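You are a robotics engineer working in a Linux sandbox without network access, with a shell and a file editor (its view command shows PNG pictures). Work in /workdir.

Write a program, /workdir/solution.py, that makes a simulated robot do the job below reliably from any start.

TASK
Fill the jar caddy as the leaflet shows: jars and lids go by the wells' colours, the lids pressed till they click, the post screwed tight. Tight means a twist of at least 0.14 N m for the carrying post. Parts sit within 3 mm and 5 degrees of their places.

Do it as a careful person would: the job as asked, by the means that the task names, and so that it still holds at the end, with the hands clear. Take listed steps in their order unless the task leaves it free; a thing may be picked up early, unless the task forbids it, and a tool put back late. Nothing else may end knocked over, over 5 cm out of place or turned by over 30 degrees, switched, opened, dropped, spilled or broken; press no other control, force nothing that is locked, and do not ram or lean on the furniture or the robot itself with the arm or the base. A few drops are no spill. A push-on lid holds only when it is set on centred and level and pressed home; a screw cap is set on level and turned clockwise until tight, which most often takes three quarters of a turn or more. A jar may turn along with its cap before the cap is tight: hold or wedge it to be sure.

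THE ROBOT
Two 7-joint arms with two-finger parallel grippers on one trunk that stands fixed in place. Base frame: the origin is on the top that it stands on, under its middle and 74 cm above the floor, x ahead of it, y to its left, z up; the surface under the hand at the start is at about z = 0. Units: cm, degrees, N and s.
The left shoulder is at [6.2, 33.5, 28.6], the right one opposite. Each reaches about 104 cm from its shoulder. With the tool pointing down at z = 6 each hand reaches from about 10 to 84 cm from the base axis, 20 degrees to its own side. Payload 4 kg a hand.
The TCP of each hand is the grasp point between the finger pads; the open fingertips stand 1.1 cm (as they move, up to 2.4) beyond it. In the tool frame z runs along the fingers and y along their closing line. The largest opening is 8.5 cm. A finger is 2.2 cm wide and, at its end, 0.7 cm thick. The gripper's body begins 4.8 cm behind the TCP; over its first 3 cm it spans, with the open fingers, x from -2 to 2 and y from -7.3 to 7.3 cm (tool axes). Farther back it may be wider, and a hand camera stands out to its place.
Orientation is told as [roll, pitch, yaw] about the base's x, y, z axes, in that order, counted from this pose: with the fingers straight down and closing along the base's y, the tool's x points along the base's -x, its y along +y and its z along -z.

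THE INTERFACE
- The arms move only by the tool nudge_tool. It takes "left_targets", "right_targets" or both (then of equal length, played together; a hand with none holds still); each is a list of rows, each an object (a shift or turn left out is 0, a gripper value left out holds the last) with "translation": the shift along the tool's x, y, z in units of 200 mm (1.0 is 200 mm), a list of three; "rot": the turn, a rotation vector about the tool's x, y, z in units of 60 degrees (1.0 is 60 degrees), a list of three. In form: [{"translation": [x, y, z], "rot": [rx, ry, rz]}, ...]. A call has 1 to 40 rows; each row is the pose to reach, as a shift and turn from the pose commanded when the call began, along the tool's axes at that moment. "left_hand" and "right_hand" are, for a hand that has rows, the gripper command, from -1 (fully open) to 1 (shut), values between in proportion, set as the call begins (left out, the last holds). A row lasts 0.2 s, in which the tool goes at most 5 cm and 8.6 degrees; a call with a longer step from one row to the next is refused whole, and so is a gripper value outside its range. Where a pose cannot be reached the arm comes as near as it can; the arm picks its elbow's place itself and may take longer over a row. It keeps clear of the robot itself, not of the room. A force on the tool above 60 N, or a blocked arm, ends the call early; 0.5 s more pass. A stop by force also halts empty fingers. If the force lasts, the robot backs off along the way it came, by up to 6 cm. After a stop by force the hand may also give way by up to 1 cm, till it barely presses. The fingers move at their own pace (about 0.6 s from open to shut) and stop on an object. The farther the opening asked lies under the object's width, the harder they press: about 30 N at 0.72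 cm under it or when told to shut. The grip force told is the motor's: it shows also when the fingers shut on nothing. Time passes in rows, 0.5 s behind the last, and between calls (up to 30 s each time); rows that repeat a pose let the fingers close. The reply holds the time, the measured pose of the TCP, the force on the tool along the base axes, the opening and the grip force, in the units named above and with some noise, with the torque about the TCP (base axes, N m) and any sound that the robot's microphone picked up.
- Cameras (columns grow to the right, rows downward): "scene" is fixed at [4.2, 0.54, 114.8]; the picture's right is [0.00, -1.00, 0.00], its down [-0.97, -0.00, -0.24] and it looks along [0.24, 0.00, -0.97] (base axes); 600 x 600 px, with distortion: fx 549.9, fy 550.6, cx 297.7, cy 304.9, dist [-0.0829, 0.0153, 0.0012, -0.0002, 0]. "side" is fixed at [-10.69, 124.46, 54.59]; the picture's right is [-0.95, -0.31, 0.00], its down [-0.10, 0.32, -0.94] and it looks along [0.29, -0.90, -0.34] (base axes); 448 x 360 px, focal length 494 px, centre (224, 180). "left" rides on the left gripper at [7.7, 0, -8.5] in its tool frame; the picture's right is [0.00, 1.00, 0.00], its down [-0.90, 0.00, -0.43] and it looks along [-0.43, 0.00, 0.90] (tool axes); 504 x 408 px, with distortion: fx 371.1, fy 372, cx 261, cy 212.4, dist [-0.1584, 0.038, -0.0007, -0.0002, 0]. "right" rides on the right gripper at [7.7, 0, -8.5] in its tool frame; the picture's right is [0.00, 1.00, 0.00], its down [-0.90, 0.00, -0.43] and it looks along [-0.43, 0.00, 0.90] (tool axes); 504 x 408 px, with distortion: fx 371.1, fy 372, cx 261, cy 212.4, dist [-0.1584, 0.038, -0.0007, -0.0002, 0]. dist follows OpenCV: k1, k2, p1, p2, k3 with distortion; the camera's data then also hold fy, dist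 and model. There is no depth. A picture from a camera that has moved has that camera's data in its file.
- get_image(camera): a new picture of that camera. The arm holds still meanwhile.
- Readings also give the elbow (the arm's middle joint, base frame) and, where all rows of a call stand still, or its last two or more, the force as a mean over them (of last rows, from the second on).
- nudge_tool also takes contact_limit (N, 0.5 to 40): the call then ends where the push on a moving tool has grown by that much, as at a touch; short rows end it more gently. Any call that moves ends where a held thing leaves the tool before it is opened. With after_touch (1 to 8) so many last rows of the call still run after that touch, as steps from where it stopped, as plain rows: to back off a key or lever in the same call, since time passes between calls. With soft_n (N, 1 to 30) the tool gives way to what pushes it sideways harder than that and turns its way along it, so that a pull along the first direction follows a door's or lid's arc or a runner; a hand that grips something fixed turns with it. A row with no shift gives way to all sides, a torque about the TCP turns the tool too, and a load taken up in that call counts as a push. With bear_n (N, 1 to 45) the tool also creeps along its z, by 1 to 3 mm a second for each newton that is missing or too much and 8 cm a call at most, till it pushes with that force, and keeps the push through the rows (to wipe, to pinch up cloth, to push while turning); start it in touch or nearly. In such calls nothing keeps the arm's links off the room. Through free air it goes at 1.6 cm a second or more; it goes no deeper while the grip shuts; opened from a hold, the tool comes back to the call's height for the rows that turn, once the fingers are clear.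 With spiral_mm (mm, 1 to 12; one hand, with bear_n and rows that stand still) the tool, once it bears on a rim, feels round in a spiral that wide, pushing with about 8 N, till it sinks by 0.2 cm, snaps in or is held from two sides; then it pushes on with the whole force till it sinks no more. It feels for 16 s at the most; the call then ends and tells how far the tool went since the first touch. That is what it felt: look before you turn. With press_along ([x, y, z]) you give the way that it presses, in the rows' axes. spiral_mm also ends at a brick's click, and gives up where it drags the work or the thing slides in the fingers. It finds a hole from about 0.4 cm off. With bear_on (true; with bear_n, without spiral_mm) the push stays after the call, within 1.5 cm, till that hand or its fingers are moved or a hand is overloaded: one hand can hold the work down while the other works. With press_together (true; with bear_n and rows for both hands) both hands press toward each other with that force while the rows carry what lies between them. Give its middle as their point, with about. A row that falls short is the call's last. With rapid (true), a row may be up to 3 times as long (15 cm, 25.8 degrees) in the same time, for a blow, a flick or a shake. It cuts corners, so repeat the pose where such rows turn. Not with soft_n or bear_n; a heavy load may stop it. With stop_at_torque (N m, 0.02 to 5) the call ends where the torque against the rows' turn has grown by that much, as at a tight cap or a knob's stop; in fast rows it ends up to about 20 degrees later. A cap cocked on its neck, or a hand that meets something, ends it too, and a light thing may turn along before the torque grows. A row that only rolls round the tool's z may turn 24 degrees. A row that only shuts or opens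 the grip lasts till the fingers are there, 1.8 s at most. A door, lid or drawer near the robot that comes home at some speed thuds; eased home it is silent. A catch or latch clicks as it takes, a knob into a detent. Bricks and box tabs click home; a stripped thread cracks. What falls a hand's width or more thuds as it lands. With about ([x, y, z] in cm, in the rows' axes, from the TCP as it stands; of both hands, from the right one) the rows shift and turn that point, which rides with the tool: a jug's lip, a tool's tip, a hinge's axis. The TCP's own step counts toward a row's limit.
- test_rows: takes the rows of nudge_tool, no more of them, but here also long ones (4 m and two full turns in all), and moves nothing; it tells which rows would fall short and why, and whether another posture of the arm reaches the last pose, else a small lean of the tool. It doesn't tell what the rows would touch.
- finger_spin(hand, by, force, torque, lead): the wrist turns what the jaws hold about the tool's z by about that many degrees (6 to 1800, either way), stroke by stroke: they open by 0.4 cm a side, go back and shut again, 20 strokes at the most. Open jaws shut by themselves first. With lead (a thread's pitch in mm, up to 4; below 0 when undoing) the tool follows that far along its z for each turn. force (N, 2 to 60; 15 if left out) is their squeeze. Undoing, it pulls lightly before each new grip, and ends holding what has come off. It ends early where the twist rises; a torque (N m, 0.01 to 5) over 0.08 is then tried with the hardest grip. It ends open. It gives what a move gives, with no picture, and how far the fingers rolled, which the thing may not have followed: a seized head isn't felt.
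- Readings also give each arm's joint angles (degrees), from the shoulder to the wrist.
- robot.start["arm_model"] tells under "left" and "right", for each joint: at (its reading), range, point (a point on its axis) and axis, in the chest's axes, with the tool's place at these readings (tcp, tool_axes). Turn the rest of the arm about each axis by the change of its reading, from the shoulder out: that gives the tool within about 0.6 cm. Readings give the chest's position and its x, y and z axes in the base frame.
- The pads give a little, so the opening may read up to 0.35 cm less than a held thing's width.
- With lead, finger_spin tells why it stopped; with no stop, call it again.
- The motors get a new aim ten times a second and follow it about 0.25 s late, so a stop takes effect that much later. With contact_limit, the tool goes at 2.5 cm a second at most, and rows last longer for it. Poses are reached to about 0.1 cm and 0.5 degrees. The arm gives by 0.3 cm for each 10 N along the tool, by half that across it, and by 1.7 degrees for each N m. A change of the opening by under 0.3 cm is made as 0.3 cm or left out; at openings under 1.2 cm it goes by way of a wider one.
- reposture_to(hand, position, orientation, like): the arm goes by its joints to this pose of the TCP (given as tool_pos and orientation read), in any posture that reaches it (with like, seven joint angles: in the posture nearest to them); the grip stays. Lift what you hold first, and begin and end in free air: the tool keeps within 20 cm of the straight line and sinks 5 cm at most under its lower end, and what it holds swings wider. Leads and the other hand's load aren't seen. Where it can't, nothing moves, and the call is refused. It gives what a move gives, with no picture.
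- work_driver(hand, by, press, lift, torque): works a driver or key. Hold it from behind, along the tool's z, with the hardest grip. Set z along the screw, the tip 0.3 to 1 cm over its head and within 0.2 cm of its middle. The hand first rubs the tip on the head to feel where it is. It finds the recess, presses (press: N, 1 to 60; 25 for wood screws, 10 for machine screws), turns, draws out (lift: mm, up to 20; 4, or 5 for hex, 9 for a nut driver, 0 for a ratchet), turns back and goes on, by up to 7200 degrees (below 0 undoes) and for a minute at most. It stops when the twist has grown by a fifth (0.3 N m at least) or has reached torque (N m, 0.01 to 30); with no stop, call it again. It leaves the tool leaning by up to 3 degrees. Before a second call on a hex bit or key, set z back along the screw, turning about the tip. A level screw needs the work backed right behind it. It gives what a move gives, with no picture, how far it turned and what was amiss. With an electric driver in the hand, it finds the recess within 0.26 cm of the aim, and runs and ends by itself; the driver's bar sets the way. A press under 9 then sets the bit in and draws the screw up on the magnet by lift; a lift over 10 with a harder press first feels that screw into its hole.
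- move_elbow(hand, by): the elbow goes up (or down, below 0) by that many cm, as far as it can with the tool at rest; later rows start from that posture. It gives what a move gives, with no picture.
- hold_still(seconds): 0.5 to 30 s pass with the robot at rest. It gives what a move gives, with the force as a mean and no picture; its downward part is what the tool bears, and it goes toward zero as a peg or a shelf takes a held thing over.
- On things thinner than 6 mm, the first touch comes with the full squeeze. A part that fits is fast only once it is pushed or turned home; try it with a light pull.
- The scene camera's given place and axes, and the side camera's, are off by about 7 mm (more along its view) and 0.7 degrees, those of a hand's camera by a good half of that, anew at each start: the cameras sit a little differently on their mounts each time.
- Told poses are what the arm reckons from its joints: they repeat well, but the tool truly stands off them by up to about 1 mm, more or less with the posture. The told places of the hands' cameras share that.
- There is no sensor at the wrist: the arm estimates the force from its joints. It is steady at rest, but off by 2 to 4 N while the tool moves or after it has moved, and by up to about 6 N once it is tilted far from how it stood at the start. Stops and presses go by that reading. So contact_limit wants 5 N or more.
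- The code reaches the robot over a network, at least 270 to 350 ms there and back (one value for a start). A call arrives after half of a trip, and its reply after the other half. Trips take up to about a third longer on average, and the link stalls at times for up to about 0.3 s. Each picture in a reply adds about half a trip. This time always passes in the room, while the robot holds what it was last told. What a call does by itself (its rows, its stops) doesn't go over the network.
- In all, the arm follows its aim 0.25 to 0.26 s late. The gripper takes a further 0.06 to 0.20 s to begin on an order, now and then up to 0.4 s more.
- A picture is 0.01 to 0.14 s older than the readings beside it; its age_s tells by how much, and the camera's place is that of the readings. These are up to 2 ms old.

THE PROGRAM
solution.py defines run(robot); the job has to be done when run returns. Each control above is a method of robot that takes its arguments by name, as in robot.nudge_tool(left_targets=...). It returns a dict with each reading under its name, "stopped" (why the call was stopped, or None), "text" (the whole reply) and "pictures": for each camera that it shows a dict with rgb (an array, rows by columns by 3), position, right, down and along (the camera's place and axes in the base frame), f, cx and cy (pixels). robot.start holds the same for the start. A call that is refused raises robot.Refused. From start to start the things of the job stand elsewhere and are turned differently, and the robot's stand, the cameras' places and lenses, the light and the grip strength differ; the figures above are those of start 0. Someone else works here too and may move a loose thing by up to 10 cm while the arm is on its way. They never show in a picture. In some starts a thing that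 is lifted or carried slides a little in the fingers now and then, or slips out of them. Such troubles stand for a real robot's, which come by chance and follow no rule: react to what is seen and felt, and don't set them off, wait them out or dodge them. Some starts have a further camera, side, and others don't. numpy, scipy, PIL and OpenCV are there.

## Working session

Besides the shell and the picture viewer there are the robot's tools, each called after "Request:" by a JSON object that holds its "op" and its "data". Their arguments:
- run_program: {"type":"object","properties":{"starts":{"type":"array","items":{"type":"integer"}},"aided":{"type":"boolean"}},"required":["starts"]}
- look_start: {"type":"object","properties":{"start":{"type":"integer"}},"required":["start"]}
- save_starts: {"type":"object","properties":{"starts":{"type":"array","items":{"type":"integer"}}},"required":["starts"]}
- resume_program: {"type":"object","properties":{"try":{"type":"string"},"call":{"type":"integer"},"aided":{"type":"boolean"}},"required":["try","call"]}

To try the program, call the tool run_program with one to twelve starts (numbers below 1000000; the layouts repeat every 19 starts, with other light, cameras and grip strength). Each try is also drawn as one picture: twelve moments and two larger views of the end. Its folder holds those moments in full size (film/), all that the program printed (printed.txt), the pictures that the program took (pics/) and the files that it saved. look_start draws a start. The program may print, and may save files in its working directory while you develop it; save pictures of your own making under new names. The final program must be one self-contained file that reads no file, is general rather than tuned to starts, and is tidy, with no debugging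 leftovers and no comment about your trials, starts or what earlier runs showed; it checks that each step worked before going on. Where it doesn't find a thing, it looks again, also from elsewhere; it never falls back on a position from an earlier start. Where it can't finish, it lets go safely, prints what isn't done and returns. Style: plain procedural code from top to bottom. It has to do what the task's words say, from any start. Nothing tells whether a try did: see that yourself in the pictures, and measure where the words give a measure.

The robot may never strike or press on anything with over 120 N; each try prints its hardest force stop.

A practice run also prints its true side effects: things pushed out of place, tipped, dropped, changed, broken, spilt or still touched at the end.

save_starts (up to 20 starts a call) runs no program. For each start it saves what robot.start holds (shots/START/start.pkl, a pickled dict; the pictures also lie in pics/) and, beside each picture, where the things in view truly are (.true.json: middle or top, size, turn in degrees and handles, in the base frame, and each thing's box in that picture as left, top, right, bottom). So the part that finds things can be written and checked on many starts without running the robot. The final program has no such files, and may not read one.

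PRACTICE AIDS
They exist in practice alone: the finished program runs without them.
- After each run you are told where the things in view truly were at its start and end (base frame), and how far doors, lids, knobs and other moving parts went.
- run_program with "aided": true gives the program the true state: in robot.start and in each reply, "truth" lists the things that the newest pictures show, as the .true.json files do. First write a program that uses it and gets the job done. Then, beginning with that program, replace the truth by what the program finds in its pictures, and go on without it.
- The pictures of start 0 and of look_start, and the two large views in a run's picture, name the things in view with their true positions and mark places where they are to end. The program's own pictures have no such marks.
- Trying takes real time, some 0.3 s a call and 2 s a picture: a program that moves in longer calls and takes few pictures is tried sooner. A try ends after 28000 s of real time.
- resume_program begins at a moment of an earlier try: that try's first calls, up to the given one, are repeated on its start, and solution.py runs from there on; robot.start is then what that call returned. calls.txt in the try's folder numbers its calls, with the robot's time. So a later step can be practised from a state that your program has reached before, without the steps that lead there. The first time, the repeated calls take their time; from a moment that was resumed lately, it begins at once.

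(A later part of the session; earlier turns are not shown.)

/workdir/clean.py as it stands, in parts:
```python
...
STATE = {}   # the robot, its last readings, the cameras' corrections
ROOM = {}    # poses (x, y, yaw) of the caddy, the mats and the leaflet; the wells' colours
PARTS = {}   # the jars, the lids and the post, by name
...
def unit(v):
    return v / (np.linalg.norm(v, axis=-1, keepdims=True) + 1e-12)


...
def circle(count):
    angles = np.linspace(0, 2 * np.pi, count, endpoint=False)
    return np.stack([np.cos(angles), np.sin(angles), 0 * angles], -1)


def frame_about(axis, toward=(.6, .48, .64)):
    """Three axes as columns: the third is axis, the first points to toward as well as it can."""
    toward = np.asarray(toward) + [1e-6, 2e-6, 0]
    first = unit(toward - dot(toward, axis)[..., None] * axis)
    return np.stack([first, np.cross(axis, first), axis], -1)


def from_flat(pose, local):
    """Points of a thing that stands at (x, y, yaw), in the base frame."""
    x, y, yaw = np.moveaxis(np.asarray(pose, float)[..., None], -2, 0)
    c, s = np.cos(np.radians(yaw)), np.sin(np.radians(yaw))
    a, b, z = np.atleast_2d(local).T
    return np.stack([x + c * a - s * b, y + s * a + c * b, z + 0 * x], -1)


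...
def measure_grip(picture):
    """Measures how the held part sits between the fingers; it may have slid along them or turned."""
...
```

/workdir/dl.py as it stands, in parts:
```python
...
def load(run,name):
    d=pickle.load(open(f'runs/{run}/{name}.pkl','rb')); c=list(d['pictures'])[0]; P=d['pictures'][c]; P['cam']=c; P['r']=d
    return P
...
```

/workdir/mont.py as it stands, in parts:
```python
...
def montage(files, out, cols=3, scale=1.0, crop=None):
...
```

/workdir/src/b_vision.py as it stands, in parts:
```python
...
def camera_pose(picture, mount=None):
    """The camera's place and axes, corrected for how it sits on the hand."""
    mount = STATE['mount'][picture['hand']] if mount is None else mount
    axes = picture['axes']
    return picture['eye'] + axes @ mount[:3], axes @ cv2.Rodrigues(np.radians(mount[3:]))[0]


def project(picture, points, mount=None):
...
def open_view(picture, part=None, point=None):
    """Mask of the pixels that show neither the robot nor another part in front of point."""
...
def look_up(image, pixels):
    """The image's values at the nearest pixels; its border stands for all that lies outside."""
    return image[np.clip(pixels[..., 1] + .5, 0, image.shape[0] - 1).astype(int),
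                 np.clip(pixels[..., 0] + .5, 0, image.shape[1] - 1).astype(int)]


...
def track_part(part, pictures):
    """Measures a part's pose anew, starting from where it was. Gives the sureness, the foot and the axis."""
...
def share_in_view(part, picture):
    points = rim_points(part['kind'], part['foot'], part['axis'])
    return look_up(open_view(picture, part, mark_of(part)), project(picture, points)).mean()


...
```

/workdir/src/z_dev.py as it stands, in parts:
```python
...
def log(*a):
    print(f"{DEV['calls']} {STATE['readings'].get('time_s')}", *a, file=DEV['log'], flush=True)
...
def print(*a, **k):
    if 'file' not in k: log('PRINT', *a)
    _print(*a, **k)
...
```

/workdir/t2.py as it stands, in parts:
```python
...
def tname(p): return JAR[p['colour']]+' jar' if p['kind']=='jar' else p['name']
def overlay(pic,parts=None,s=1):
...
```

```bash
cd /workdir && cat runs/014_start0/log.txt | cut -c1-230; cat dl.py mont.py t2.py t5.py; ls runs runs/014_start0 runs/014_start0/film | head -80
```

```text
54 140.8   caddy 0.99 [-0.16 -0.05 -0.22] [ 34.87  -2.31 166.46] {'left': array([ 0.01,  0.22,  0.13, -0.43,  0.08, -0.11]), 'right': array([0.02, 0.17, 0.53, 0.29, 0.53, 0.37])}
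54 140.8   find []
54 140.8 PLAN red jar left 0 final from [34.68 19.05  0.8 ] [0. 0. 1.] room 1.3/6.4 1.2
57 163.3   track red jar 0.99 [0.02 0.01 0.  ] err [-0.01  0.06  0.  ] tilt 0/0
64 175.2   grip 1.09 [0.04 0.   0.04] 0.1 w 4.16 err [ 0.05  0.06 -0.03] tilt 0/0
64 175.2   caddy 0.93 [-0.03  0.   -0.  ]
66 183.5   feel 0.00 True [2.0, 1.1, 1.3]
68 186.8 PLAN yellow jar left 50 to [31.   48.61  0.  ] [0. 0. 1.] from [25.74 43.62  2.1 ] [0.14 0.99 0.  ] room 1.4/6.4 3.4
71 194.7   track yellow jar 0.95 [ 0.12  0.11 -0.  ] err [ 0.02  0.21 -0.  ] tilt 90/90
78 213.7   grip 0.72 [ 0.01 -0.    0.04] 0.9 w 4.12 err [ 0.04 -0.08  0.13] tilt 1/1
80 219.9   feel 0.20 True [1.8, 1.5, 0.5]
82 223.7 PLAN yellow jar left 12 final from [31.03 48.61  0.  ] [0. 0. 1.] room 5.2/6.4 1.3
85 228.9   track yellow jar 1.01 [-0.07  0.03  0.  ] err [-0.05  0.04  0.  ] tilt 0/0
92 242.9   grip 1.06 [0.05 0.   0.08] 0.0 w 4.19 err [ 0.02 -0.03 -0.01] tilt 0/0
92 242.9   caddy 0.91 [ 0.01 -0.01 -0.  ]
94 251.0   feel 0.02 True [0.2, 1.5, 1.8]
96 254.4 PLAN green jar left 0 final from [43.21 27.64  0.8 ] [0. 0. 1.] room 1.7/6.4 1.1
99 262.2   track green jar 1.02 [ 0.03 -0.06  0.72] err [-0.1   0.07  0.71] tilt 3/0
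106 277.9   grip 0.81 [ 0.43 -0.   -0.11] 1.8 w 4.16 err [0.35 0.04 0.88] tilt 2/3
106 277.9   caddy 0.93 [-0.02  0.04  0.02]
108 281.8   feel 2.66 True [0.2, 2.0, 1.5]
111 284.4   grip 0.85 [ 0.03  0.   -0.03] 0.4 w 4.16 err [0.34 0.03 0.85] tilt 2/2
111 284.4   caddy 0.93 [ 0.01 -0.    0.01]
113 288.3   feel 2.67 True [-0.5, 0.6, 0.2]
116 290.8   grip 0.88 [ 0.03  0.   -0.03] 0.4 w 4.16 err [0.39 0.01 0.9 ] tilt 1/2
116 290.8   caddy 0.93 [ 0.01 -0.01 -0.01]
118 294.5   feel 2.71 True [1.5, 3.2, 1.2]
118 294.5 PRINT the green jar didn't go in
121 297.9   grip 0.88 [-0.08  0.    0.06] 0.8 w 4.16 err [0.33 0.24 0.82] tilt 1/0
123 302.6   feel 0.88 True [0.3, 2.8, 2.0]
125 306.2 PLAN green jar left 0 final from [36.96 18.61  0.8 ] [0. 0. 1.] room 1.8/6.4 1.1
128 309.5   track green jar 0.91 [-0.28 -0.11  0.  ] err [-0.02  0.1   0.  ] tilt 0/0
135 321.0   grip 0.95 [0.08 0.   0.04] 0.5 w 4.16 err [ 0.03 -0.06  0.05] tilt 1/0
135 321.0   caddy 0.93 [ 0.02 -0.04  0.01]
137 328.8   feel 0.08 True [0.3, 2.5, 2.4]
139 332.3 PLAN teal jar left 0 final from [40.4  33.85  0.8 ] [0. 0. 1.] room 3.5/6.4 1.2
142 337.7   track teal jar 0.79 [-0.09 -0.01  0.  ] err [-0.09  0.03  0.  ] tilt 0/0
149 350.6   grip 0.95 [ 0.16 -0.    0.03] 0.0 w 4.12 err [ 0.02 -0.04  0.04] tilt 0/0
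149 350.6   caddy 0.92 [-0.02  0.01  0.02]
151 358.6   feel 0.03 True [1.0, 2.5, 1.2]
153 362.2 PLAN orange jar left -12 final from [28.   18.73  0.8 ] [0. 0. 1.] room 5.3/6.4 1.1
156 367.0   track orange jar 1.02 [0. 0. 0.] err [0.   0.03 0.  ] tilt 0/0
163 379.8   grip 0.91 [-0.   -0.    0.01] 0.3 w 4.19 err [-0.03 -0.04 -0.04] tilt 0/0
163 379.8   caddy 0.91 [-0.02  0.01 -0.04]
165 388.1   feel 0.01 True [1.3, 2.4, 1.9]
167 391.4 PLAN blue jar left 0 final from [37.   27.25  0.8 ] [0. 0. 1.] room 5.7/6.4 1.1
170 397.2   track blue jar 1.05 [-0.03  0.01  0.  ] err [-0.02  0.05  0.  ] tilt 0/0
177 409.2   grip 0.88 [-0.04 -0.    0.08] 0.4 w 4.19 err [ 0.01 -0.01 -0.06] tilt 0/0
177 409.2   caddy 0.89 [0.02 0.   0.  ]
179 417.3   feel 0.05 True [1.0, 2.0, 1.3]
181 420.7 PLAN black jar left 0 final from [46.28 16.88  0.8 ] [0. 0. 1.] room 4.5/6.4 1.2
184 425.1   track black jar 0.97 [0.34 0.14 0.72] err [0.24 0.17 0.72] tilt 3/0
191 436.8   grip 0.83 [-0.07  0.   -0.07] 1.8 w 4.16 err [ 0.36 -0.04  0.78] tilt 2/4
191 436.8   caddy 0.89 [-0.01 -0.    0.  ]
193 440.7   feel 2.57 True [0.5, 3.6, 1.3]
196 443.2   grip 0.85 [-0.01  0.   -0.04] 0.5 w 4.16 err [ 0.43 -0.04  0.81] tilt 2/4
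196 443.2   caddy 0.88 [-0.01  0.02 -0.02]
198 447.1   feel 2.60 True [0.3, 2.0, -0.3]
201 449.7   grip 0.84 [ 0.02  0.   -0.03] 0.5 w 4.16 err [ 0.45 -0.05  0.86] tilt 3/4
201 449.7   caddy 0.89 [ 0.02 -0.   -0.01]
203 453.5   feel 2.64 True [0.6, 3.1, 1.6]
203 453.5 PRINT the black jar didn't go in
206 457.4   grip 0.95 [-0.17  0.    0.03] 1.2 w 4.16 err [0.22 0.29 0.78] tilt 1/2
208 462.3   feel 0.85 True [-0.6, 1.8, 1.5]
210 465.7 PLAN black jar left 0 final from [33.98 18.64  0.8 ] [0. 0. 1.] room 7.2/6.4 1.2
213 469.1   track black jar 0.95 [-0.04  0.12  0.58] err [0.09 0.17 0.58] tilt 3/0
220 480.9   grip 0.87 [ 0.06 -0.    0.04] 1.4 w 4.25 err [0.32 0.1  0.63] tilt 2/3
220 480.9   caddy 0.91 [-0.01  0.01  0.02]
222 485.3   feel 2.33 True [0.0, 2.5, 0.5]
223 494.4    nudge_tool {'bear_n': 10, 'spiral_mm': 4} None stopped in row 3 (left hand): it sank and bears again, or is held from two sides; the commanded pose is now the measured one [30.93, -5.48, 6.6] [0.6, 2.0, 0.3]  
225 497.8 PLAN purple jar left -35 final from [17.   27.55  0.  ] [0. 0. 1.] room 4.7/6.4 0.6
228 504.8   track purple jar 0.82 [ 0.03 -0.03  0.  ] err [0.04 0.02 0.  ] tilt 0/0
235 518.8   grip 1.03 [0.17 0.   0.01] 0.1 w 4.19 err [0.03 0.12 0.01] tilt 0/1
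235 518.8   caddy 0.80 [ 0.    0.01 -0.02]
237 527.1   feel -0.02 True [1.7, 1.4, 0.6]
239 530.9 PLAN red lid right -12 final from [ 28.06 -23.66   0.8 ] [0. 0. 1.] room 1.1/6.7 1.3
243 543.1   track red lid 0.92 [-0.03 -0.04  0.  ] err [ 0.03 -0.01  0.  ] tilt 0/0
250 556.2   grip 0.86 [-0.08 -0.   -0.04] 0.2 w 4.55 err [0.05 0.   0.  ] tilt 0/0
250 556.2   caddy 0.80 [ 0.03 -0.07 -0.02]
252 562.6   feel 0.12 True [-1.5, -0.6, 2.0]
256 570.7   feel 0.07 True [0.5, 0.2, 2.5]
257 573.1    nudge_tool {'bear_n': 45} snap None [45.26, -0.45, 10.25] [-8.7, -8.5, 45.2]  
261 577.2 PLAN yellow lid right 0 final from [ 47.34 -33.02   0.8 ] [0. 0. 1.] room 1.3/6.7 1.2
264 584.5   track yellow lid 0.86 [-0.02  0.02  0.  ] err [0.03 0.   0.  ] tilt 0/0
271 598.0   grip 0.82 [ 0.1   0.   -0.01] 0.3 w 4.52 err [-0.   -0.02 -0.02] tilt 0/0
271 598.0   caddy 0.85 [0.02 0.03 0.16]
273 604.8   feel 0.06 True [-0.7, -0.3, 1.4]
277 613.6   feel 0.08 True [-0.5, -0.7, 1.0]
278 616.0    nudge_tool {'bear_n': 45} snap None [39.1, 1.1, 10.24] [-8.7, -9.7, 44.5]  
282 620.2 PLAN green lid right -22 final from [ 28.08 -35.25   0.8 ] [0. 0. 1.] room 1.1/6.7 1.1
285 626.5   track green lid 0.85 [-0.02 -0.    0.  ] err [0.06 0.05 0.  ] tilt 0/0
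292 640.1   grip 0.86 [ 0.01  0.   -0.01] 1.0 w 4.55 err [-0.03  0.03 -0.05] tilt 1/0
292 640.1   caddy 0.84 [-0.01 -0.   -0.12]
294 646.6   feel 0.09 True [-1.0, -0.6, 2.7]
298 655.0   feel 0.08 True [-1.3, -0.2, 1.0]
299 657.4    nudge_tool {'bear_n': 45} snap None [32.72, 2.53, 10.23] [-7.9, -9.5, 44.5]  
303 661.5 PLAN teal lid right 0 final from [ 40.19 -44.08   0.8 ] [0. 0. 1.] room 1.3/6.7 1.2
306 668.0   track teal lid 0.87 [-0.03  0.03  0.  ] err [0.05 0.05 0.  ] tilt 0/0
313 682.1   grip 0.86 [0.04 0.   0.07] 0.4 w 4.55 err [-0.01  0.09  0.01] tilt 0/0
313 682.1   caddy 0.87 [0.02 0.02 0.03]
315 688.3   feel 0.09 True [-0.4, -0.5, 0.6]
319 696.5   feel 0.07 True [-0.2, -0.1, 1.7]
320 698.9    nudge_tool {'bear_n': 45} snap None [26.62, 4.08, 10.26] [-4.8, -10.7, 46.2]  
324 703.1 PLAN orange lid right 0 final from [ 37.07 -32.15   0.8 ] [0. 0. 1.] room 1.3/6.7 1.7
327 708.8   track orange lid 0.88 [-0.04 -0.01  0.  ] 
334 721.0   grip 0.86 [ 0.02 -0.    0.04] 0.1 w 4.55 
334 721.0   caddy 0.81 [-0.01 -0.04 -0.04]
336 727.3   feel 0.04 True [-2.0, -1.0, 1.1]
340 735.1   feel 0.08 True [-0.4, -0.3, 1.4]
341 737.5    nudge_tool {'bear_n': 45} snap None [43.38, -8.42, 10.24] [-9.9, -6.3, 45.0]  
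345 743.2 PLAN blue lid right -34 to [ 28.  -14.4   0. ] [0. 0. 1.] from [ 15.95 -30.31   0.  ] [0. 0. 1.] room 1.1/6.7 1.1
348 749.5   track blue lid 0.92 [-0.04 -0.    0.  ] err [ 0.01 -0.01  0.  ] tilt 0/0
355 761.7   grip 0.29 [0. 0. 0.] 0.0 w 4.55 err [ 0.1   0.01 -0.04] tilt 0/0
357 768.4   feel -0.03 True [-1.4, -0.3, 2.5]
359 772.2 PLAN blue lid right -12 final from [ 28.1  -14.34   0.  ] [0. 0. 1.] room 1.1/6.7 1.7
362 777.1   track blue lid 0.91 [-0.07  0.06  0.  ] err [0.02 0.02 0.  ] tilt 0/0
369 789.5   grip 0.80 [-0.   -0.    0.02] 0.3 w 4.52 err [ 0.07  0.01 -0.  ] tilt 0/0
369 789.5   caddy 0.83 [ 0.    0.02 -0.08]
371 796.0   feel 0.08 True [-1.6, 0.0, 2.3]
375 803.8   feel 0.07 True [-1.3, -0.1, -0.2]
376 806.2    nudge_tool {'bear_n': 45} snap None [37.07, -6.94, 10.21] [-9.9, -7.6, 45.6]  
380 810.3 PLAN black lid right 0 final from [ 37.08 -23.7    0.8 ] [0. 0. 1.] room 1.3/6.7 2.1
383 815.2   track black lid 0.88 [-0.06  0.03  0.  ] err [0.02 0.04 0.  ] tilt 0/0
390 829.1   grip 0.76 [-0.04 -0.    0.01] 0.0 w 4.48 err [ 0.07  0.07 -0.02] tilt 0/0
390 829.1   caddy 0.88 [ 0.02 -0.    0.04]
392 835.6   feel 0.08 True [-1.2, -0.2, 0.7]
396 843.6   feel 0.09 True [-1.0, -0.8, 1.4]
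397 846.0    nudge_tool {'bear_n': 45} snap None [30.87, -5.42, 10.25] [-6.4, -7.5, 43.5]  
401 850.1 PLAN purple lid right 0 final from [ 43.65 -21.63   0.8 ] [0. 0. 1.] room 1.3/6.7 1.2
404 854.9   track purple lid 0.74 [-0.    0.02  0.  ] err [0.05 0.09 0.  ] tilt 0/0
411 867.5   grip 0.84 [-0.05  0.    0.01] 0.1 w 4.55 err [ 0.02  0.05 -0.01] tilt 0/0
411 867.5   caddy 0.87 [-0.02 -0.01  0.04]
413 873.9   feel 0.10 True [-1.1, 0.2, 1.2]
417 881.8   feel 0.10 True [-1.6, -0.9, 0.6]
418 884.2    nudge_tool {'bear_n': 45} snap None [24.69, -3.91, 10.24] [-5.1, -7.3, 45.0]  
422 888.5 PLAN post right 90 to [ 37.37 -30.52   1.92] [0.71 0.71 0.06] from [ 46.13 -36.09   1.91] [ 0.81 -0.58 -0.02] room 1.2/3.4 2.6
425 895.2   track post 1.11 [-0.16  0.05 -0.42] 
432 909.5   grip 0.93 [ 0.02 -0.    0.06] 0.1 w 1.15 
434 916.0   feel 0.12 True [-0.2, 1.0, 0.3]
436 919.7 PLAN post right -55 final from [ 37.47 -30.51   1.92] [0.71 0.71 0.06] room 1.5/3.4 1.1
439 932.9   track post 0.85 [-0.22 -0.19  0.02] 
448 954.4   grip 0.83 [-0.42 -0.   -0.02] 2.7 w 1.15 
448 954.4   caddy 0.72 [ 0.01  0.07 -0.04]
450 960.2   feel 0.12 True [1.1, 3.5, -2.5]
457 973.8   track post 1.02 [-0.11 -0.2  -0.45] 
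459 1044.9    finger_spin {'hand': 'right', 'by': 1800, 'force': 20, 'torque': 0.25, 'lead': 1.25} None None [34.89, -2.36, 14.34] [-2.0, -0.4, -0.8] [0.17, -0.16, -0.04] 920.0
460 1100.5    finger_spin {'hand': 'right', 'by': 1800, 'force': 20, 'torque': 0.25, 'lead': 1.25} None the twist at the wrist rose to the torque asked for [34.87, -2.37, 14.2] [-1.4, -0.1, -2.1] [0.13, -0.09, -0.16] 502.0
463 1113.8 PRINT The caddy is filled.
463 1113.8 END cpu 39
import pickle, numpy as np, cv2
np.set_printoptions(precision=3,suppress=True,linewidth=200)
def load(run,name):
    d=pickle.load(open(f'runs/{run}/{name}.pkl','rb')); c=list(d['pictures'])[0]; P=d['pictures'][c]; P['cam']=c; P['r']=d
    return P
def bgr(P): return np.ascontiguousarray(P['rgb'][:,:,::-1])
from scipy.spatial.transform import Rotation as Rot
from scipy.optimize import least_squares
from scipy.ndimage import map_coordinates
def camRp(P,fix=None):
    R=np.array([P['right'],P['down'],P['along']]).T; p=np.array(P['position'],float)
    u,s,vt=np.linalg.svd(R); R=u@vt
    if fix is not None:
        p=p+R@fix[:3]; R=R@Rot.from_rotvec(fix[3:6],degrees=True).as_matrix()
    return R,p
def proj(P,X,fix=None):
    R,p=camRp(P,fix); c=(np.asarray(X,float)-p)@R
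    x=c[...,0]/c[...,2]; y=c[...,1]/c[...,2]
    k1,k2,p1,p2,k3=P.get('dist',np.zeros(5)); r2=x*x+y*y; g=1+k1*r2+k2*r2*r2+k3*r2**3
    xd=x*g+2*p1*x*y+p2*(r2+2*x*x); yd=y*g+p1*(r2+2*y*y)+2*p2*x*y
    return np.stack([P['f']*xd+P['cx'],P.get('fy',P['f'])*yd+P['cy']],-1)
def ortho(P,o,ex,ey,w,h,s,fix=None):
    a,b=np.meshgrid(np.arange(-w/2*s,w/2*s)/s,np.arange(-h/2*s,h/2*s)/s)
    X=np.array(o)+a[...,None]*np.array(ex)+b[...,None]*np.array(ey)
    uv=proj(P,X,fix).astype(np.float32)
    return cv2.remap(bgr(P),uv[...,0],uv[...,1],cv2.INTER_CUBIC)
def grid(im,w,h,s,step=1):
    for x in np.arange(-int(w/2),int(w/2)+1,step):
        c=int((x+w/2)*s); cv2.line(im,(c,0),(c,8),(255,255,0),1); cv2.putText(im,str(x),(c-5,20),0,0.35,(255,255,0),1)
        for y in np.arange(-int(h/2),int(h/2)+1,step): cv2.circle(im,(c,int((y+h/2)*s)),1,(255,255,0),-1)
    for y in np.arange(-int(h/2),int(h/2)+1,step):
        c=int((y+h/2)*s); cv2.putText(im,str(y),(2,c+4),0,0.35,(255,255,0),1)
    return im
import glob
def survey(s):
    return pickle.load(open(glob.glob(f'runs/01[23]_start{s}/log.pkl')[0],'rb'))
STARTS=[38,20,21,22,23,24,25,26,27,28,48,30,31,32,33,34,35,36,37]
def calsurvey(s):
    q=pickle.load(open('cal1.pkl','rb'))[s]; L=survey(s)
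    for P in L:
        if P['cam']!='scene':
            R,p=camRp(P,q[5:11] if P['cam']=='left' else q[11:17]); P['position']=p; P['right'],P['down'],P['along']=R.T
    return L,q
import sys, cv2, numpy as np
def montage(files, out, cols=3, scale=1.0, crop=None):
    ims=[]
    for f in files:
        im=cv2.imread(f) if isinstance(f,str) else f
        if crop: im=im[crop[1]:crop[3],crop[0]:crop[2]]
        im=cv2.resize(im,None,fx=scale,fy=scale,interpolation=cv2.INTER_CUBIC if scale>1 else cv2.INTER_AREA)
        if isinstance(f,str): cv2.putText(im,f[-34:],(3,12),cv2.FONT_HERSHEY_SIMPLEX,0.4,(0,255,255),1)
        ims.append(im)
    h=max(i.shape[0] for i in ims); w=max(i.shape[1] for i in ims)
    rows=(len(ims)+cols-1)//cols
    M=np.zeros((rows*h,cols*w,3),np.uint8)
    for k,i in enumerate(ims):
        M[k//cols*h:k//cols*h+i.shape[0],k%cols*w:k%cols*w+i.shape[1]]=i
    cv2.imwrite(out,M)
if __name__=='__main__':
    montage(sys.argv[4:],sys.argv[1],int(sys.argv[2]),float(sys.argv[3]))
from t1 import *
from mont import montage
JAR=dict(zip(C.COLOURS,['chilli','lemon zest','pistachio','caper','cumin','salt','pepper','garlic']))
def tname(p): return JAR[p['colour']]+' jar' if p['kind']=='jar' else p['name']
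def overlay(pic,parts=None,s=1):
    im=cv2.resize(np.uint8(pic['rgb'][:,:,::-1]),None,fx=s,fy=s,interpolation=cv2.INTER_CUBIC)
    def dots(X,c):
        for u in C.project(pic,X):
            if abs(u).max()<2000: cv2.circle(im,tuple(np.int32(((u+.5)*s-.5)*16)),8 if s<2 else 16,c,-1,cv2.LINE_AA,4)
    for p in (C.PARTS.values() if parts is None else parts):
        if p['foot'] is not None: dots(C.part_outline(p,p['foot'],p['axis'],C.camera_pose(pic)[0])[0],(255,255,0))
    for m in C.ROOM.get('mats',[]): dots(C.from_flat(m,C.box_points((-13.85,-12.95,.8),(13.85,12.95,.8),1)[(abs(C.box_points((-13.85,-12.95,.8),(13.85,12.95,.8),1)[:,:2])>[13.8,12.9]).any(1)]),(0,255,0))
    if 'leaflet' in C.ROOM: dots(C.from_flat(C.ROOM['leaflet'],[(.25,y,.43) for y in range(-21,22)]+[(.5*t,y,.866*t) for t in range(30) for y in (-21,21)]),(0,0,255))
    return im
def one(st):
    L,P=setup(st); T={t['name']:t for p in L for t in p['truth']}
    room,mount=pickle.load(open('room.pkl','rb'))[st]; C.ROOM.update(room); C.STATE['mount']=mount; C.list_parts()
    S=[p for p in P if p['tag']=='s']; t=time.time(); C.find_parts(S,.45); out=f'{st} {time.time()-t:.0f}s '; E=[]
    for n,p in C.PARTS.items():
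        if p['foot'] is None: out+=f"[{n} MISSING {p.get('score',0):.2f}] "; continue
        tl=C.angle_between(p['axis'],C.UP); tr=T.get(tname(p)); sc=1; bad=sc<.75
        e=None
        if tr:
            e=p['foot']+p['axis']*C.SHAPES[p['kind']]['solids'][0][1]/2-tr['centre']; E.append(np.r_[e,tl-tr['tilt'],p['kind']=='jar']); bad|=abs(e).max()>.4 or abs(tl-tr['tilt'])>7; e=e.round(1)
        if bad: out+=f"[{n} {sc} e{e} tilt {tl:.0f}/{tr and tr['tilt']}] "
    cv2.imwrite(f'v/o{st}.png',np.hstack([overlay(P[i]) for i in (5,7,14,17)]))
    return out,E
if __name__=='__main__':
    from multiprocessing import Pool
    E=[]
    for o,e in Pool(2).imap(one,[int(a) for a in sys.argv[1:]] or STARTS): print(o); E+=e
    E=np.array(E)
    for k in (0,1): print(np.median(E[E[:,4]==k],0),np.percentile(abs(E[E[:,4]==k]),90,0))
from t2 import *
def ready(st,known=True):
    L,P=setup(st); T={t['name']:t for p in L for t in p['truth']}
    room,mount=pickle.load(open('room.pkl','rb'))[st]; C.ROOM.update(room); C.STATE['mount']=mount; C.list_parts()
    for p in C.PARTS.values():
        t=T.get(tname(p))
        if t and known and t['tilt']<25: p.update(foot=np.array(t['centre'])-C.UP*C.SHAPES[p['kind']]['solids'][0][1]/2,axis=C.UP)
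    return [p for p in P if p['tag']=='s'],T
if __name__=='__main__':
  ims=[]
  for st,name in ((38,'orange jar'),(26,'orange jar'),(26,'black jar'),(27,'black jar'),(33,'black jar'),(31,'black jar')):
    S,T=ready(st); p=C.PARTS[name]; p['foot']=None; c=np.array(T[tname(p)]['centre'])
    sp=C.colour_spots(p,S); V=C.views_of(p,S,c)
    j=C.judge_pose(p,V,c-3*C.UP,C.UP); k=C.pose_at(p,V,c)
    print(st,name,c,'spots',np.array(sp).round().tolist(),'region',C.part_scores(p,V,(c-3*C.UP)[None],C.UP[None]).T,'judge',round(j[0],2),'pose_at',round(k[0],2),k[1]+3*k[2]-c,k[2])
    row=[]
    for pic,m in V[:6]:
        u=np.clip(C.project(pic,c),50,[454,358]).astype(int); sl=np.s_[u[1]-50:u[1]+50,u[0]-50:u[0]+50]
        row+=[np.uint8(pic['rgb'][sl][:,:,::-1]),np.uint8(np.dstack([C.paint_map(pic,p['colour'])[sl]*255]*2+[np.maximum(C.paint_map(pic,p['colour'])[sl]*255,120*(1-m[sl]))]))]
    ims+=row+[np.zeros((100,100,3),np.uint8)]*(12-len(row))
  montage(ims,'v/a.png',12,1.4)
runs:
002_start0
003_start0
004_start0
005_start0
006_start0
007_start0
008_start0
009_start0
010_start0
011_start19
011_start29
012_start20
012_start21
012_start22
012_start23
012_start24
012_start25
012_start26
012_start27
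012_start28
012_start30
013_start31
013_start32
013_start33
013_start34
013_start35
013_start36
013_start37
013_start38
013_start48
014_start0
014_start33

runs/014_start0:
calls.txt
film
film.png
log.txt
pics
pics.pkl
printed.txt
solution.py

runs/014_start0/film:
00_0s.png
01_44s.png
02_82s.png
03_131s.png
04_183s.png
05_268s.png
06_335s.png
07_464s.png
08_580s.png
09_798s.png
10_933s.png
11_1114s.png
```

View /workdir/v/a.png

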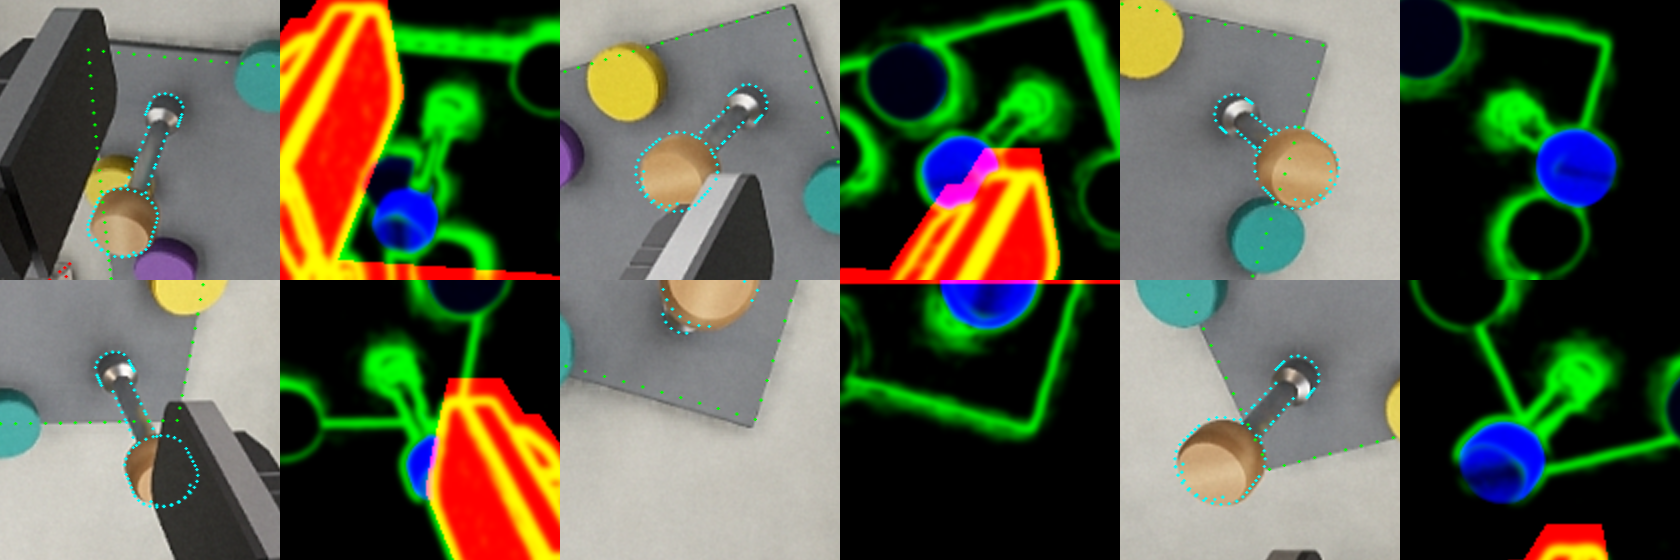

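```bash
cd /workdir && ls runs/014_start0/pics/*.png | wc -l; python - <<'E'
import pickle
P=pickle.load(open('runs/014_start0/pics.pkl','rb')); print(len(P),[p['call'] for p in P])
E
ls runs/014_start0/pics | grep png | tr '\n' ' '; sed -n 55,70p runs/014_start0/calls.txt | cut -c1-200
```

```text
79
75 [5, 7, 9, 11, 13, 15, 17, 19, 23, 25, 27, 29, 31, 33, 35, 37, 39, 41, 43, 45, 48, 50, 52, 54, 57, 64, 71, 78, 85, 92, 99, 106, 111, 116, 121, 128, 135, 142, 149, 156, 163, 170, 177, 184, 191, 196, 201, 206, 213, 220, 228, 235, 243, 250, 264, 271, 285, 292, 306, 313, 327, 334, 348, 355, 362, 369, 383, 390, 404, 411, 425, 432, 439, 448, 457]
000_left.png 000_right.png 000_scene.png 000_side.png 007_left.png 010_left.png 012_left.png 015_left.png 017_left.png 020_left.png 022_left.png 025_left.png 030_right.png 033_right.png 035_right.png 038_right.png 040_right.png 043_right.png 045_right.png 048_right.png 051_right.png 054_right.png 056_right.png 059_right.png 063_left.png 066_left.png 068_left.png 071_left.png 075_left.png 083_left.png 092_left.png 100_left.png 108_left.png 116_left.png 124_left.png 132_left.png 138_left.png 143_left.png 148_left.png 156_left.png 164_left.png 172_left.png 179_left.png 187_left.png 195_left.png 203_left.png 210_left.png 218_left.png 225_left.png 231_left.png 236_left.png 241_left.png 249_left.png 256_left.png 265_left.png 272_left.png 281_right.png 289_right.png 304_right.png 311_right.png 326_right.png 333_right.png 348_right.png 356_right.png 370_right.png 378_right.png 392_right.png 400_right.png 407_right.png 414_right.png 429_right.png 436_right.png 451_right.png 458_right.png 473_right.png 480_right.png 488_right.png 497_right.png 506_right.png 55 160.5 s nudge_tool
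56 163.3 s reposture_to
57 163.6 s get_image
58 164.2 s test_rows
59 165.6 s nudge_tool
60 169.0 s nudge_tool
61 171.0 s nudge_tool
62 172.6 s nudge_tool
63 175.2 s reposture_to
64 175.5 s get_image
65 177.3 s nudge_tool
66 183.5 s nudge_tool
67 185.3 s nudge_tool
68 186.8 s nudge_tool
69 189.2 s nudge_tool
70 194.7 s reposture_to
```

```bash
cd /workdir && python - <<'E'
s=open('rp.py').read()
s=s.replace('''    rgb=np.array(Image.open(f"runs/{run}/pics/{call:03d}_{d['hand']}.png").convert('RGB'))''','''    files=sorted((f for f in glob.glob(f'runs/{run}/pics/*.png') if '/000_' not in f),key=lambda f:int(f.split('/')[-1].split('_')[0]))
    rgb=np.array(Image.open(files[list(pics(run)).index(call)]).convert('RGB'))''')
open('rp.py','w').write(s)
E
python u1.py
```

```text
green jar (np.float64(1.0218536049764435), array([43.23, 27.58,  1.52]), array([-0.04,  0.03,  1.  ])) [-0.1   0.07  0.71] (np.float64(0.748067594309362), array([43.3, 27.6,  0.8]), array([0., 0., 1.]))
black jar (np.float64(0.9682431989276822), array([46.62, 17.01,  1.52]), array([-0.06, -0.02,  1.  ])) [0.24 0.17 0.72] (np.float64(0.8531725125119886), array([46.03, 16.85,  0.8 ]), array([0., 0., 1.]))
red jar (np.float64(0.9866553779899433), array([34.56, 37.4 ,  1.27]), array([-0.01,  0.03,  1.  ])) [-0.06 -0.02  0.47] (np.float64(0.9002075945320752), array([34.51, 37.54,  0.8 ]), array([0., 0., 1.]))
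green jar (np.float64(0.5187733549313694), array([33.25,  2.49, 12.62]), array([-0.03, -0.01,  1.  ])) [0.45 0.06 1.02] (np.float64(0.5728278650457469), array([32.63,  2.47, 11.6 ]), array([0., 0., 1.]))
black jar (np.float64(0.6887687875407544), array([30.21, -5.39, 11.74]), array([ 0.06, -0.03,  1.  ])) [-0.01  0.03  0.04] (np.float64(0.5601929293672593), array([30.41, -5.51, 11.7 ]), array([0., 0., 1.]))
blue jar (np.float64(0.5291746049274514), array([36.91, -6.97, 12.14]), array([-0.03,  0.01,  1.  ])) [-0.07  0.05 -0.16] (np.float64(0.6028724600715342), array([36.93, -6.96, 12.3 ]), array([0., 0., 1.]))
```

View /workdir/v/a.png

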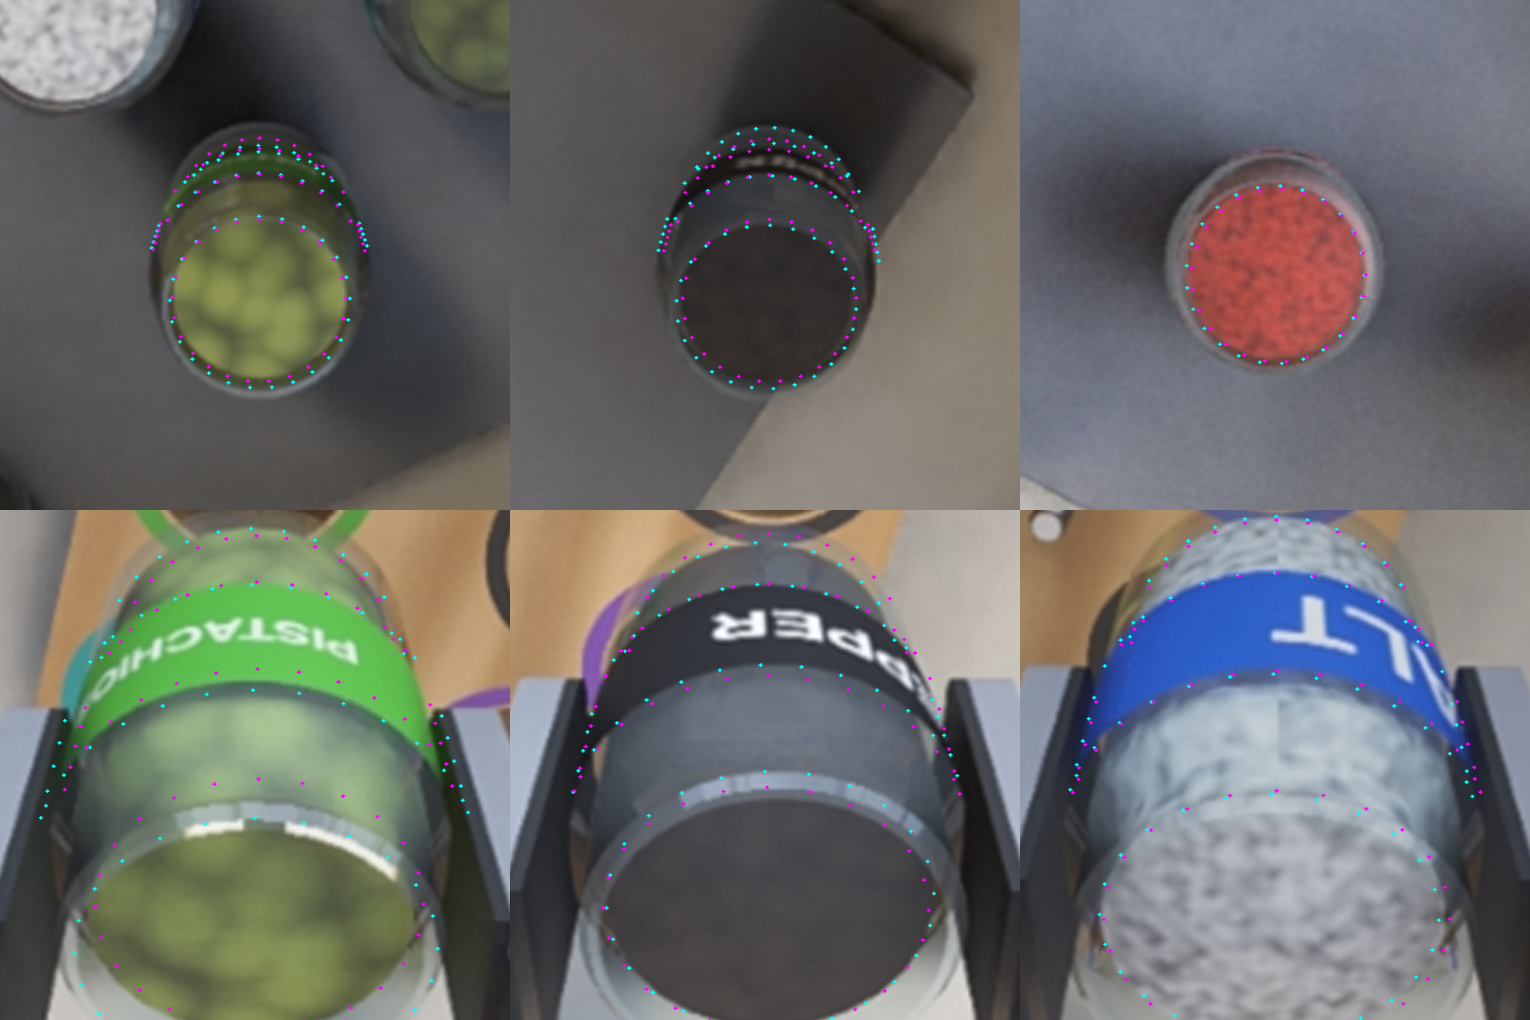

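```bash
cd /workdir && cat > u2.py <<'E'
from rp import *
S=np.arange(-.3,6.5,.025); R=np.arange(1.3,2.4,.02)
acc={}
for run in ('014_start0','014_start33'):
    for call,d in pics(run).items():
        if call<55: continue
        pic,d=state(run,call)
        held=C.STATE['held']
        for p in C.PARTS.values():
            if p['kind']!='jar': continue
            t=d['truth'].get(tname(p))
            if not t or t['tilt']>1 or p['foot'] is None: continue
            if p['placed'] and C.PARTS[p['colour']+' lid']['placed']: continue
            foot=np.array(t['centre'])-3*C.UP
            isheld=held and held['part'] is p
            if C.share_in_view(p,pic)<(.3 if isheld else .9) or p['placed']: continue
            eye=C.camera_pose(pic)[0]
            if np.linalg.norm(eye-foot)>34: continue
            mask=C.open_view(pic,p,foot+3*C.UP)
            g=np.log(cv2.GaussianBlur(pic['rgb'],(0,0),.7)+20); gx,gy=cv2.Sobel(g,-1,1,0)/8,cv2.Sobel(g,-1,0,1)/8
            F=C.frame_about(C.UP,eye-foot)
            for part,ang in (('near',np.radians(np.arange(-50,51,4))),('side',np.radians(np.r_[60:121:4,-120:-59:4])),('far',np.radians(np.arange(130,231,4)))):
                w=np.stack([np.cos(ang),np.sin(ang),0*ang],-1)@F.T
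                X=foot+S[:,None,None,None]*C.UP+R[None,:,None,None]*w
                u=C.project(pic,X); tn=C.unit(C.project(pic,X+.01*np.cross(C.UP,w))-u); n=tn@[[0,1],[-1,0]]
                uu=np.float32(u.reshape(-1,len(ang),2)); 
                a=cv2.remap(gx,uu,None,cv2.INTER_LINEAR).reshape(*u.shape[:-1],3); b=cv2.remap(gy,uu,None,cv2.INTER_LINEAR).reshape(*u.shape[:-1],3)
                m=C.look_up(mask,u); e=np.linalg.norm(((a*n[...,:1]+b*n[...,1:])*m[...,None]).sum(2),axis=-1)/(m.sum(2)+3)
                acc.setdefault((bool(isheld),part),[]).append(np.sqrt(e))
ims=[]
for h in (False,True):
    A=[np.mean(acc[h,k],0) for k in ('near','side','far')]; print(h,len(acc[h,'near']))
    A=[a/a.max() for a in A]
    for im in A+[np.dstack(A)]:
        im=np.uint8(255*(im if im.ndim==3 else np.dstack([im]*3))**1.5); im=cv2.resize(im,None,fx=3.75,fy=4,interpolation=cv2.INTER_CUBIC)[::-1].copy()
        for s in np.arange(0,6.5,.5):
            y=int(im.shape[0]-((s-S[0])/.025+.5)*4); cv2.putText(im,str(s),(0,y+4),0,.35,(0,255,255))
            for r in (1.5,1.75,2,2.25): cv2.circle(im,(int(((r-R[0])/.02+.5)*3.75),y),1,(0,0,255),-1)
        ims.append(im)
montage(ims,'v/a.png',8)
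pickle.dump((S,R,{k:np.mean(v,0) for k,v in acc.items()}),open('v/acc.pkl','wb'))
E
time python u2.py
```

```text
False 32
True 16
real	0m9.600s
user	0m9.382s
sys	0m0.543s
```

View /workdir/v/a.png

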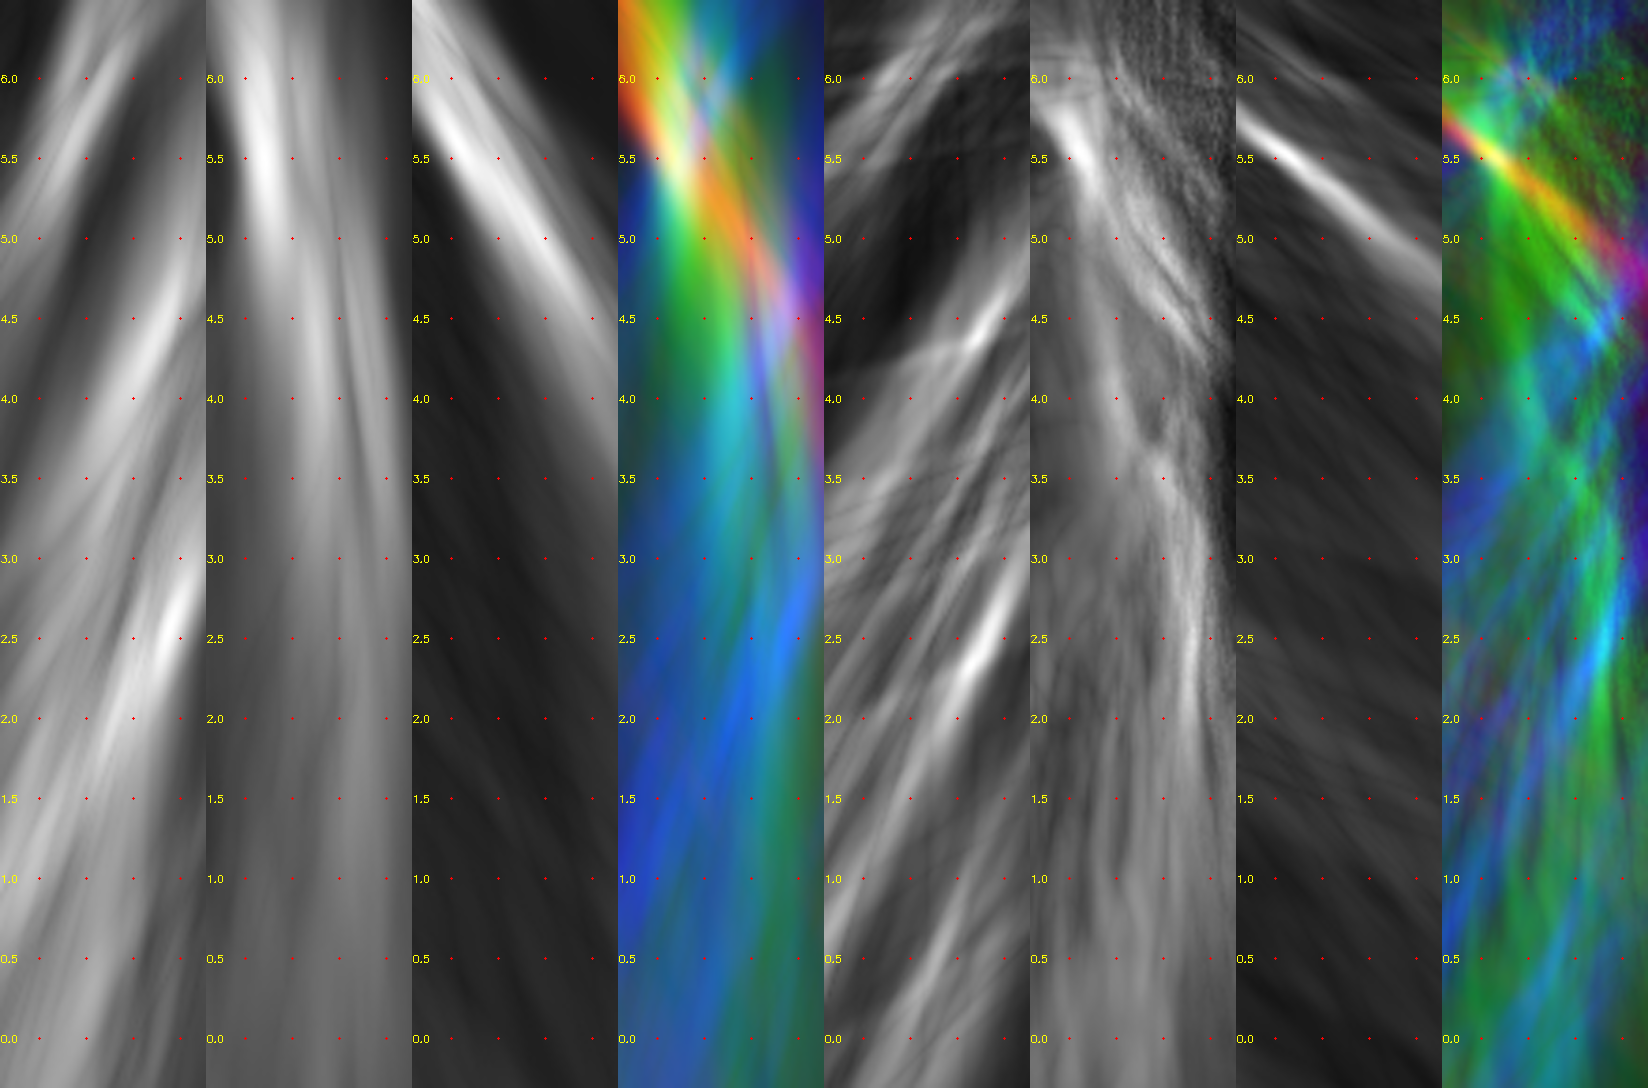

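```bash
cd /workdir && cat > u1.py <<'E'
from rp import *
ims=[]
for run,call in (('014_start0',425),('014_start0',432),('014_start0',439),('014_start0',448),('014_start0',457),('014_start33',352),('014_start33',359),('014_start33',369)):
    pic,d=state(run,call); p=C.PARTS['post']; old=(p,p['foot'].copy(),p['axis'].copy())
    if C.STATE['held']: s=C.measure_grip(pic); m=(s,p['foot'],p['axis'])
    else: m=C.track_part(p,[pic])
    print(run,call,old[1:],m)
    ims.append(overlay(pic,[old,(p,m[1],m[2]),C.from_flat(C.ROOM['caddy'],.4*C.circle(10)+4.5*C.UP)],1))
montage(ims,'v/a.png',3)
E
python u1.py
```

```text
014_start0 425 (array([ 46.13, -36.09,   1.91]), array([ 0.81, -0.58, -0.02])) (np.float64(1.1107489490534903), array([ 45.97, -36.03,   1.49]), array([ 0.81, -0.58,  0.05]))
014_start0 432 (array([ 37.31, -30.5 ,  14.81]), array([0.71, 0.7 , 0.06])) (np.float64(0.9272917642504988), array([ 37.33, -30.49,  14.76]), array([0.71, 0.7 , 0.07]))
014_start0 439 (array([ 37.47, -30.51,   1.92]), array([0.71, 0.71, 0.06])) (np.float64(0.8491320082011), array([ 37.25, -30.7 ,   1.94]), array([0.71, 0.7 , 0.06]))
014_start0 448 (array([34.89, -2.37, 10.51]), array([ 0.  , -0.01,  1.  ])) (np.float64(0.8331185504003504), array([34.88, -2.15, 10.87]), array([-0.  ,  0.04,  1.  ]))
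014_start0 457 (array([34.89, -2.24,  3.55]), array([0., 0., 1.])) (np.float64(1.0216162629369034), array([34.78, -2.44,  3.1 ]), array([0., 0., 1.]))
014_start33 352 (array([ 45.76, -27.9 ,   2.09]), array([0.3 , 0.95, 0.06])) (np.float64(0.810994503092918), array([ 45.76, -28.11,   1.94]), array([0.26, 0.96, 0.06]))
014_start33 359 (array([35.83, 12.29, 10.53]), array([-0., -0.,  1.])) (np.float64(0.830345589725298), array([35.9 , 12.88, 10.73]), array([-0.01, -0.05,  1.  ]))
014_start33 369 (array([35.88, 12.38,  3.55]), array([0., 0., 1.])) (np.float64(0.751392636875303), array([32.28, 12.98,  4.07]), array([0.37, 0.26, 0.89]))
```

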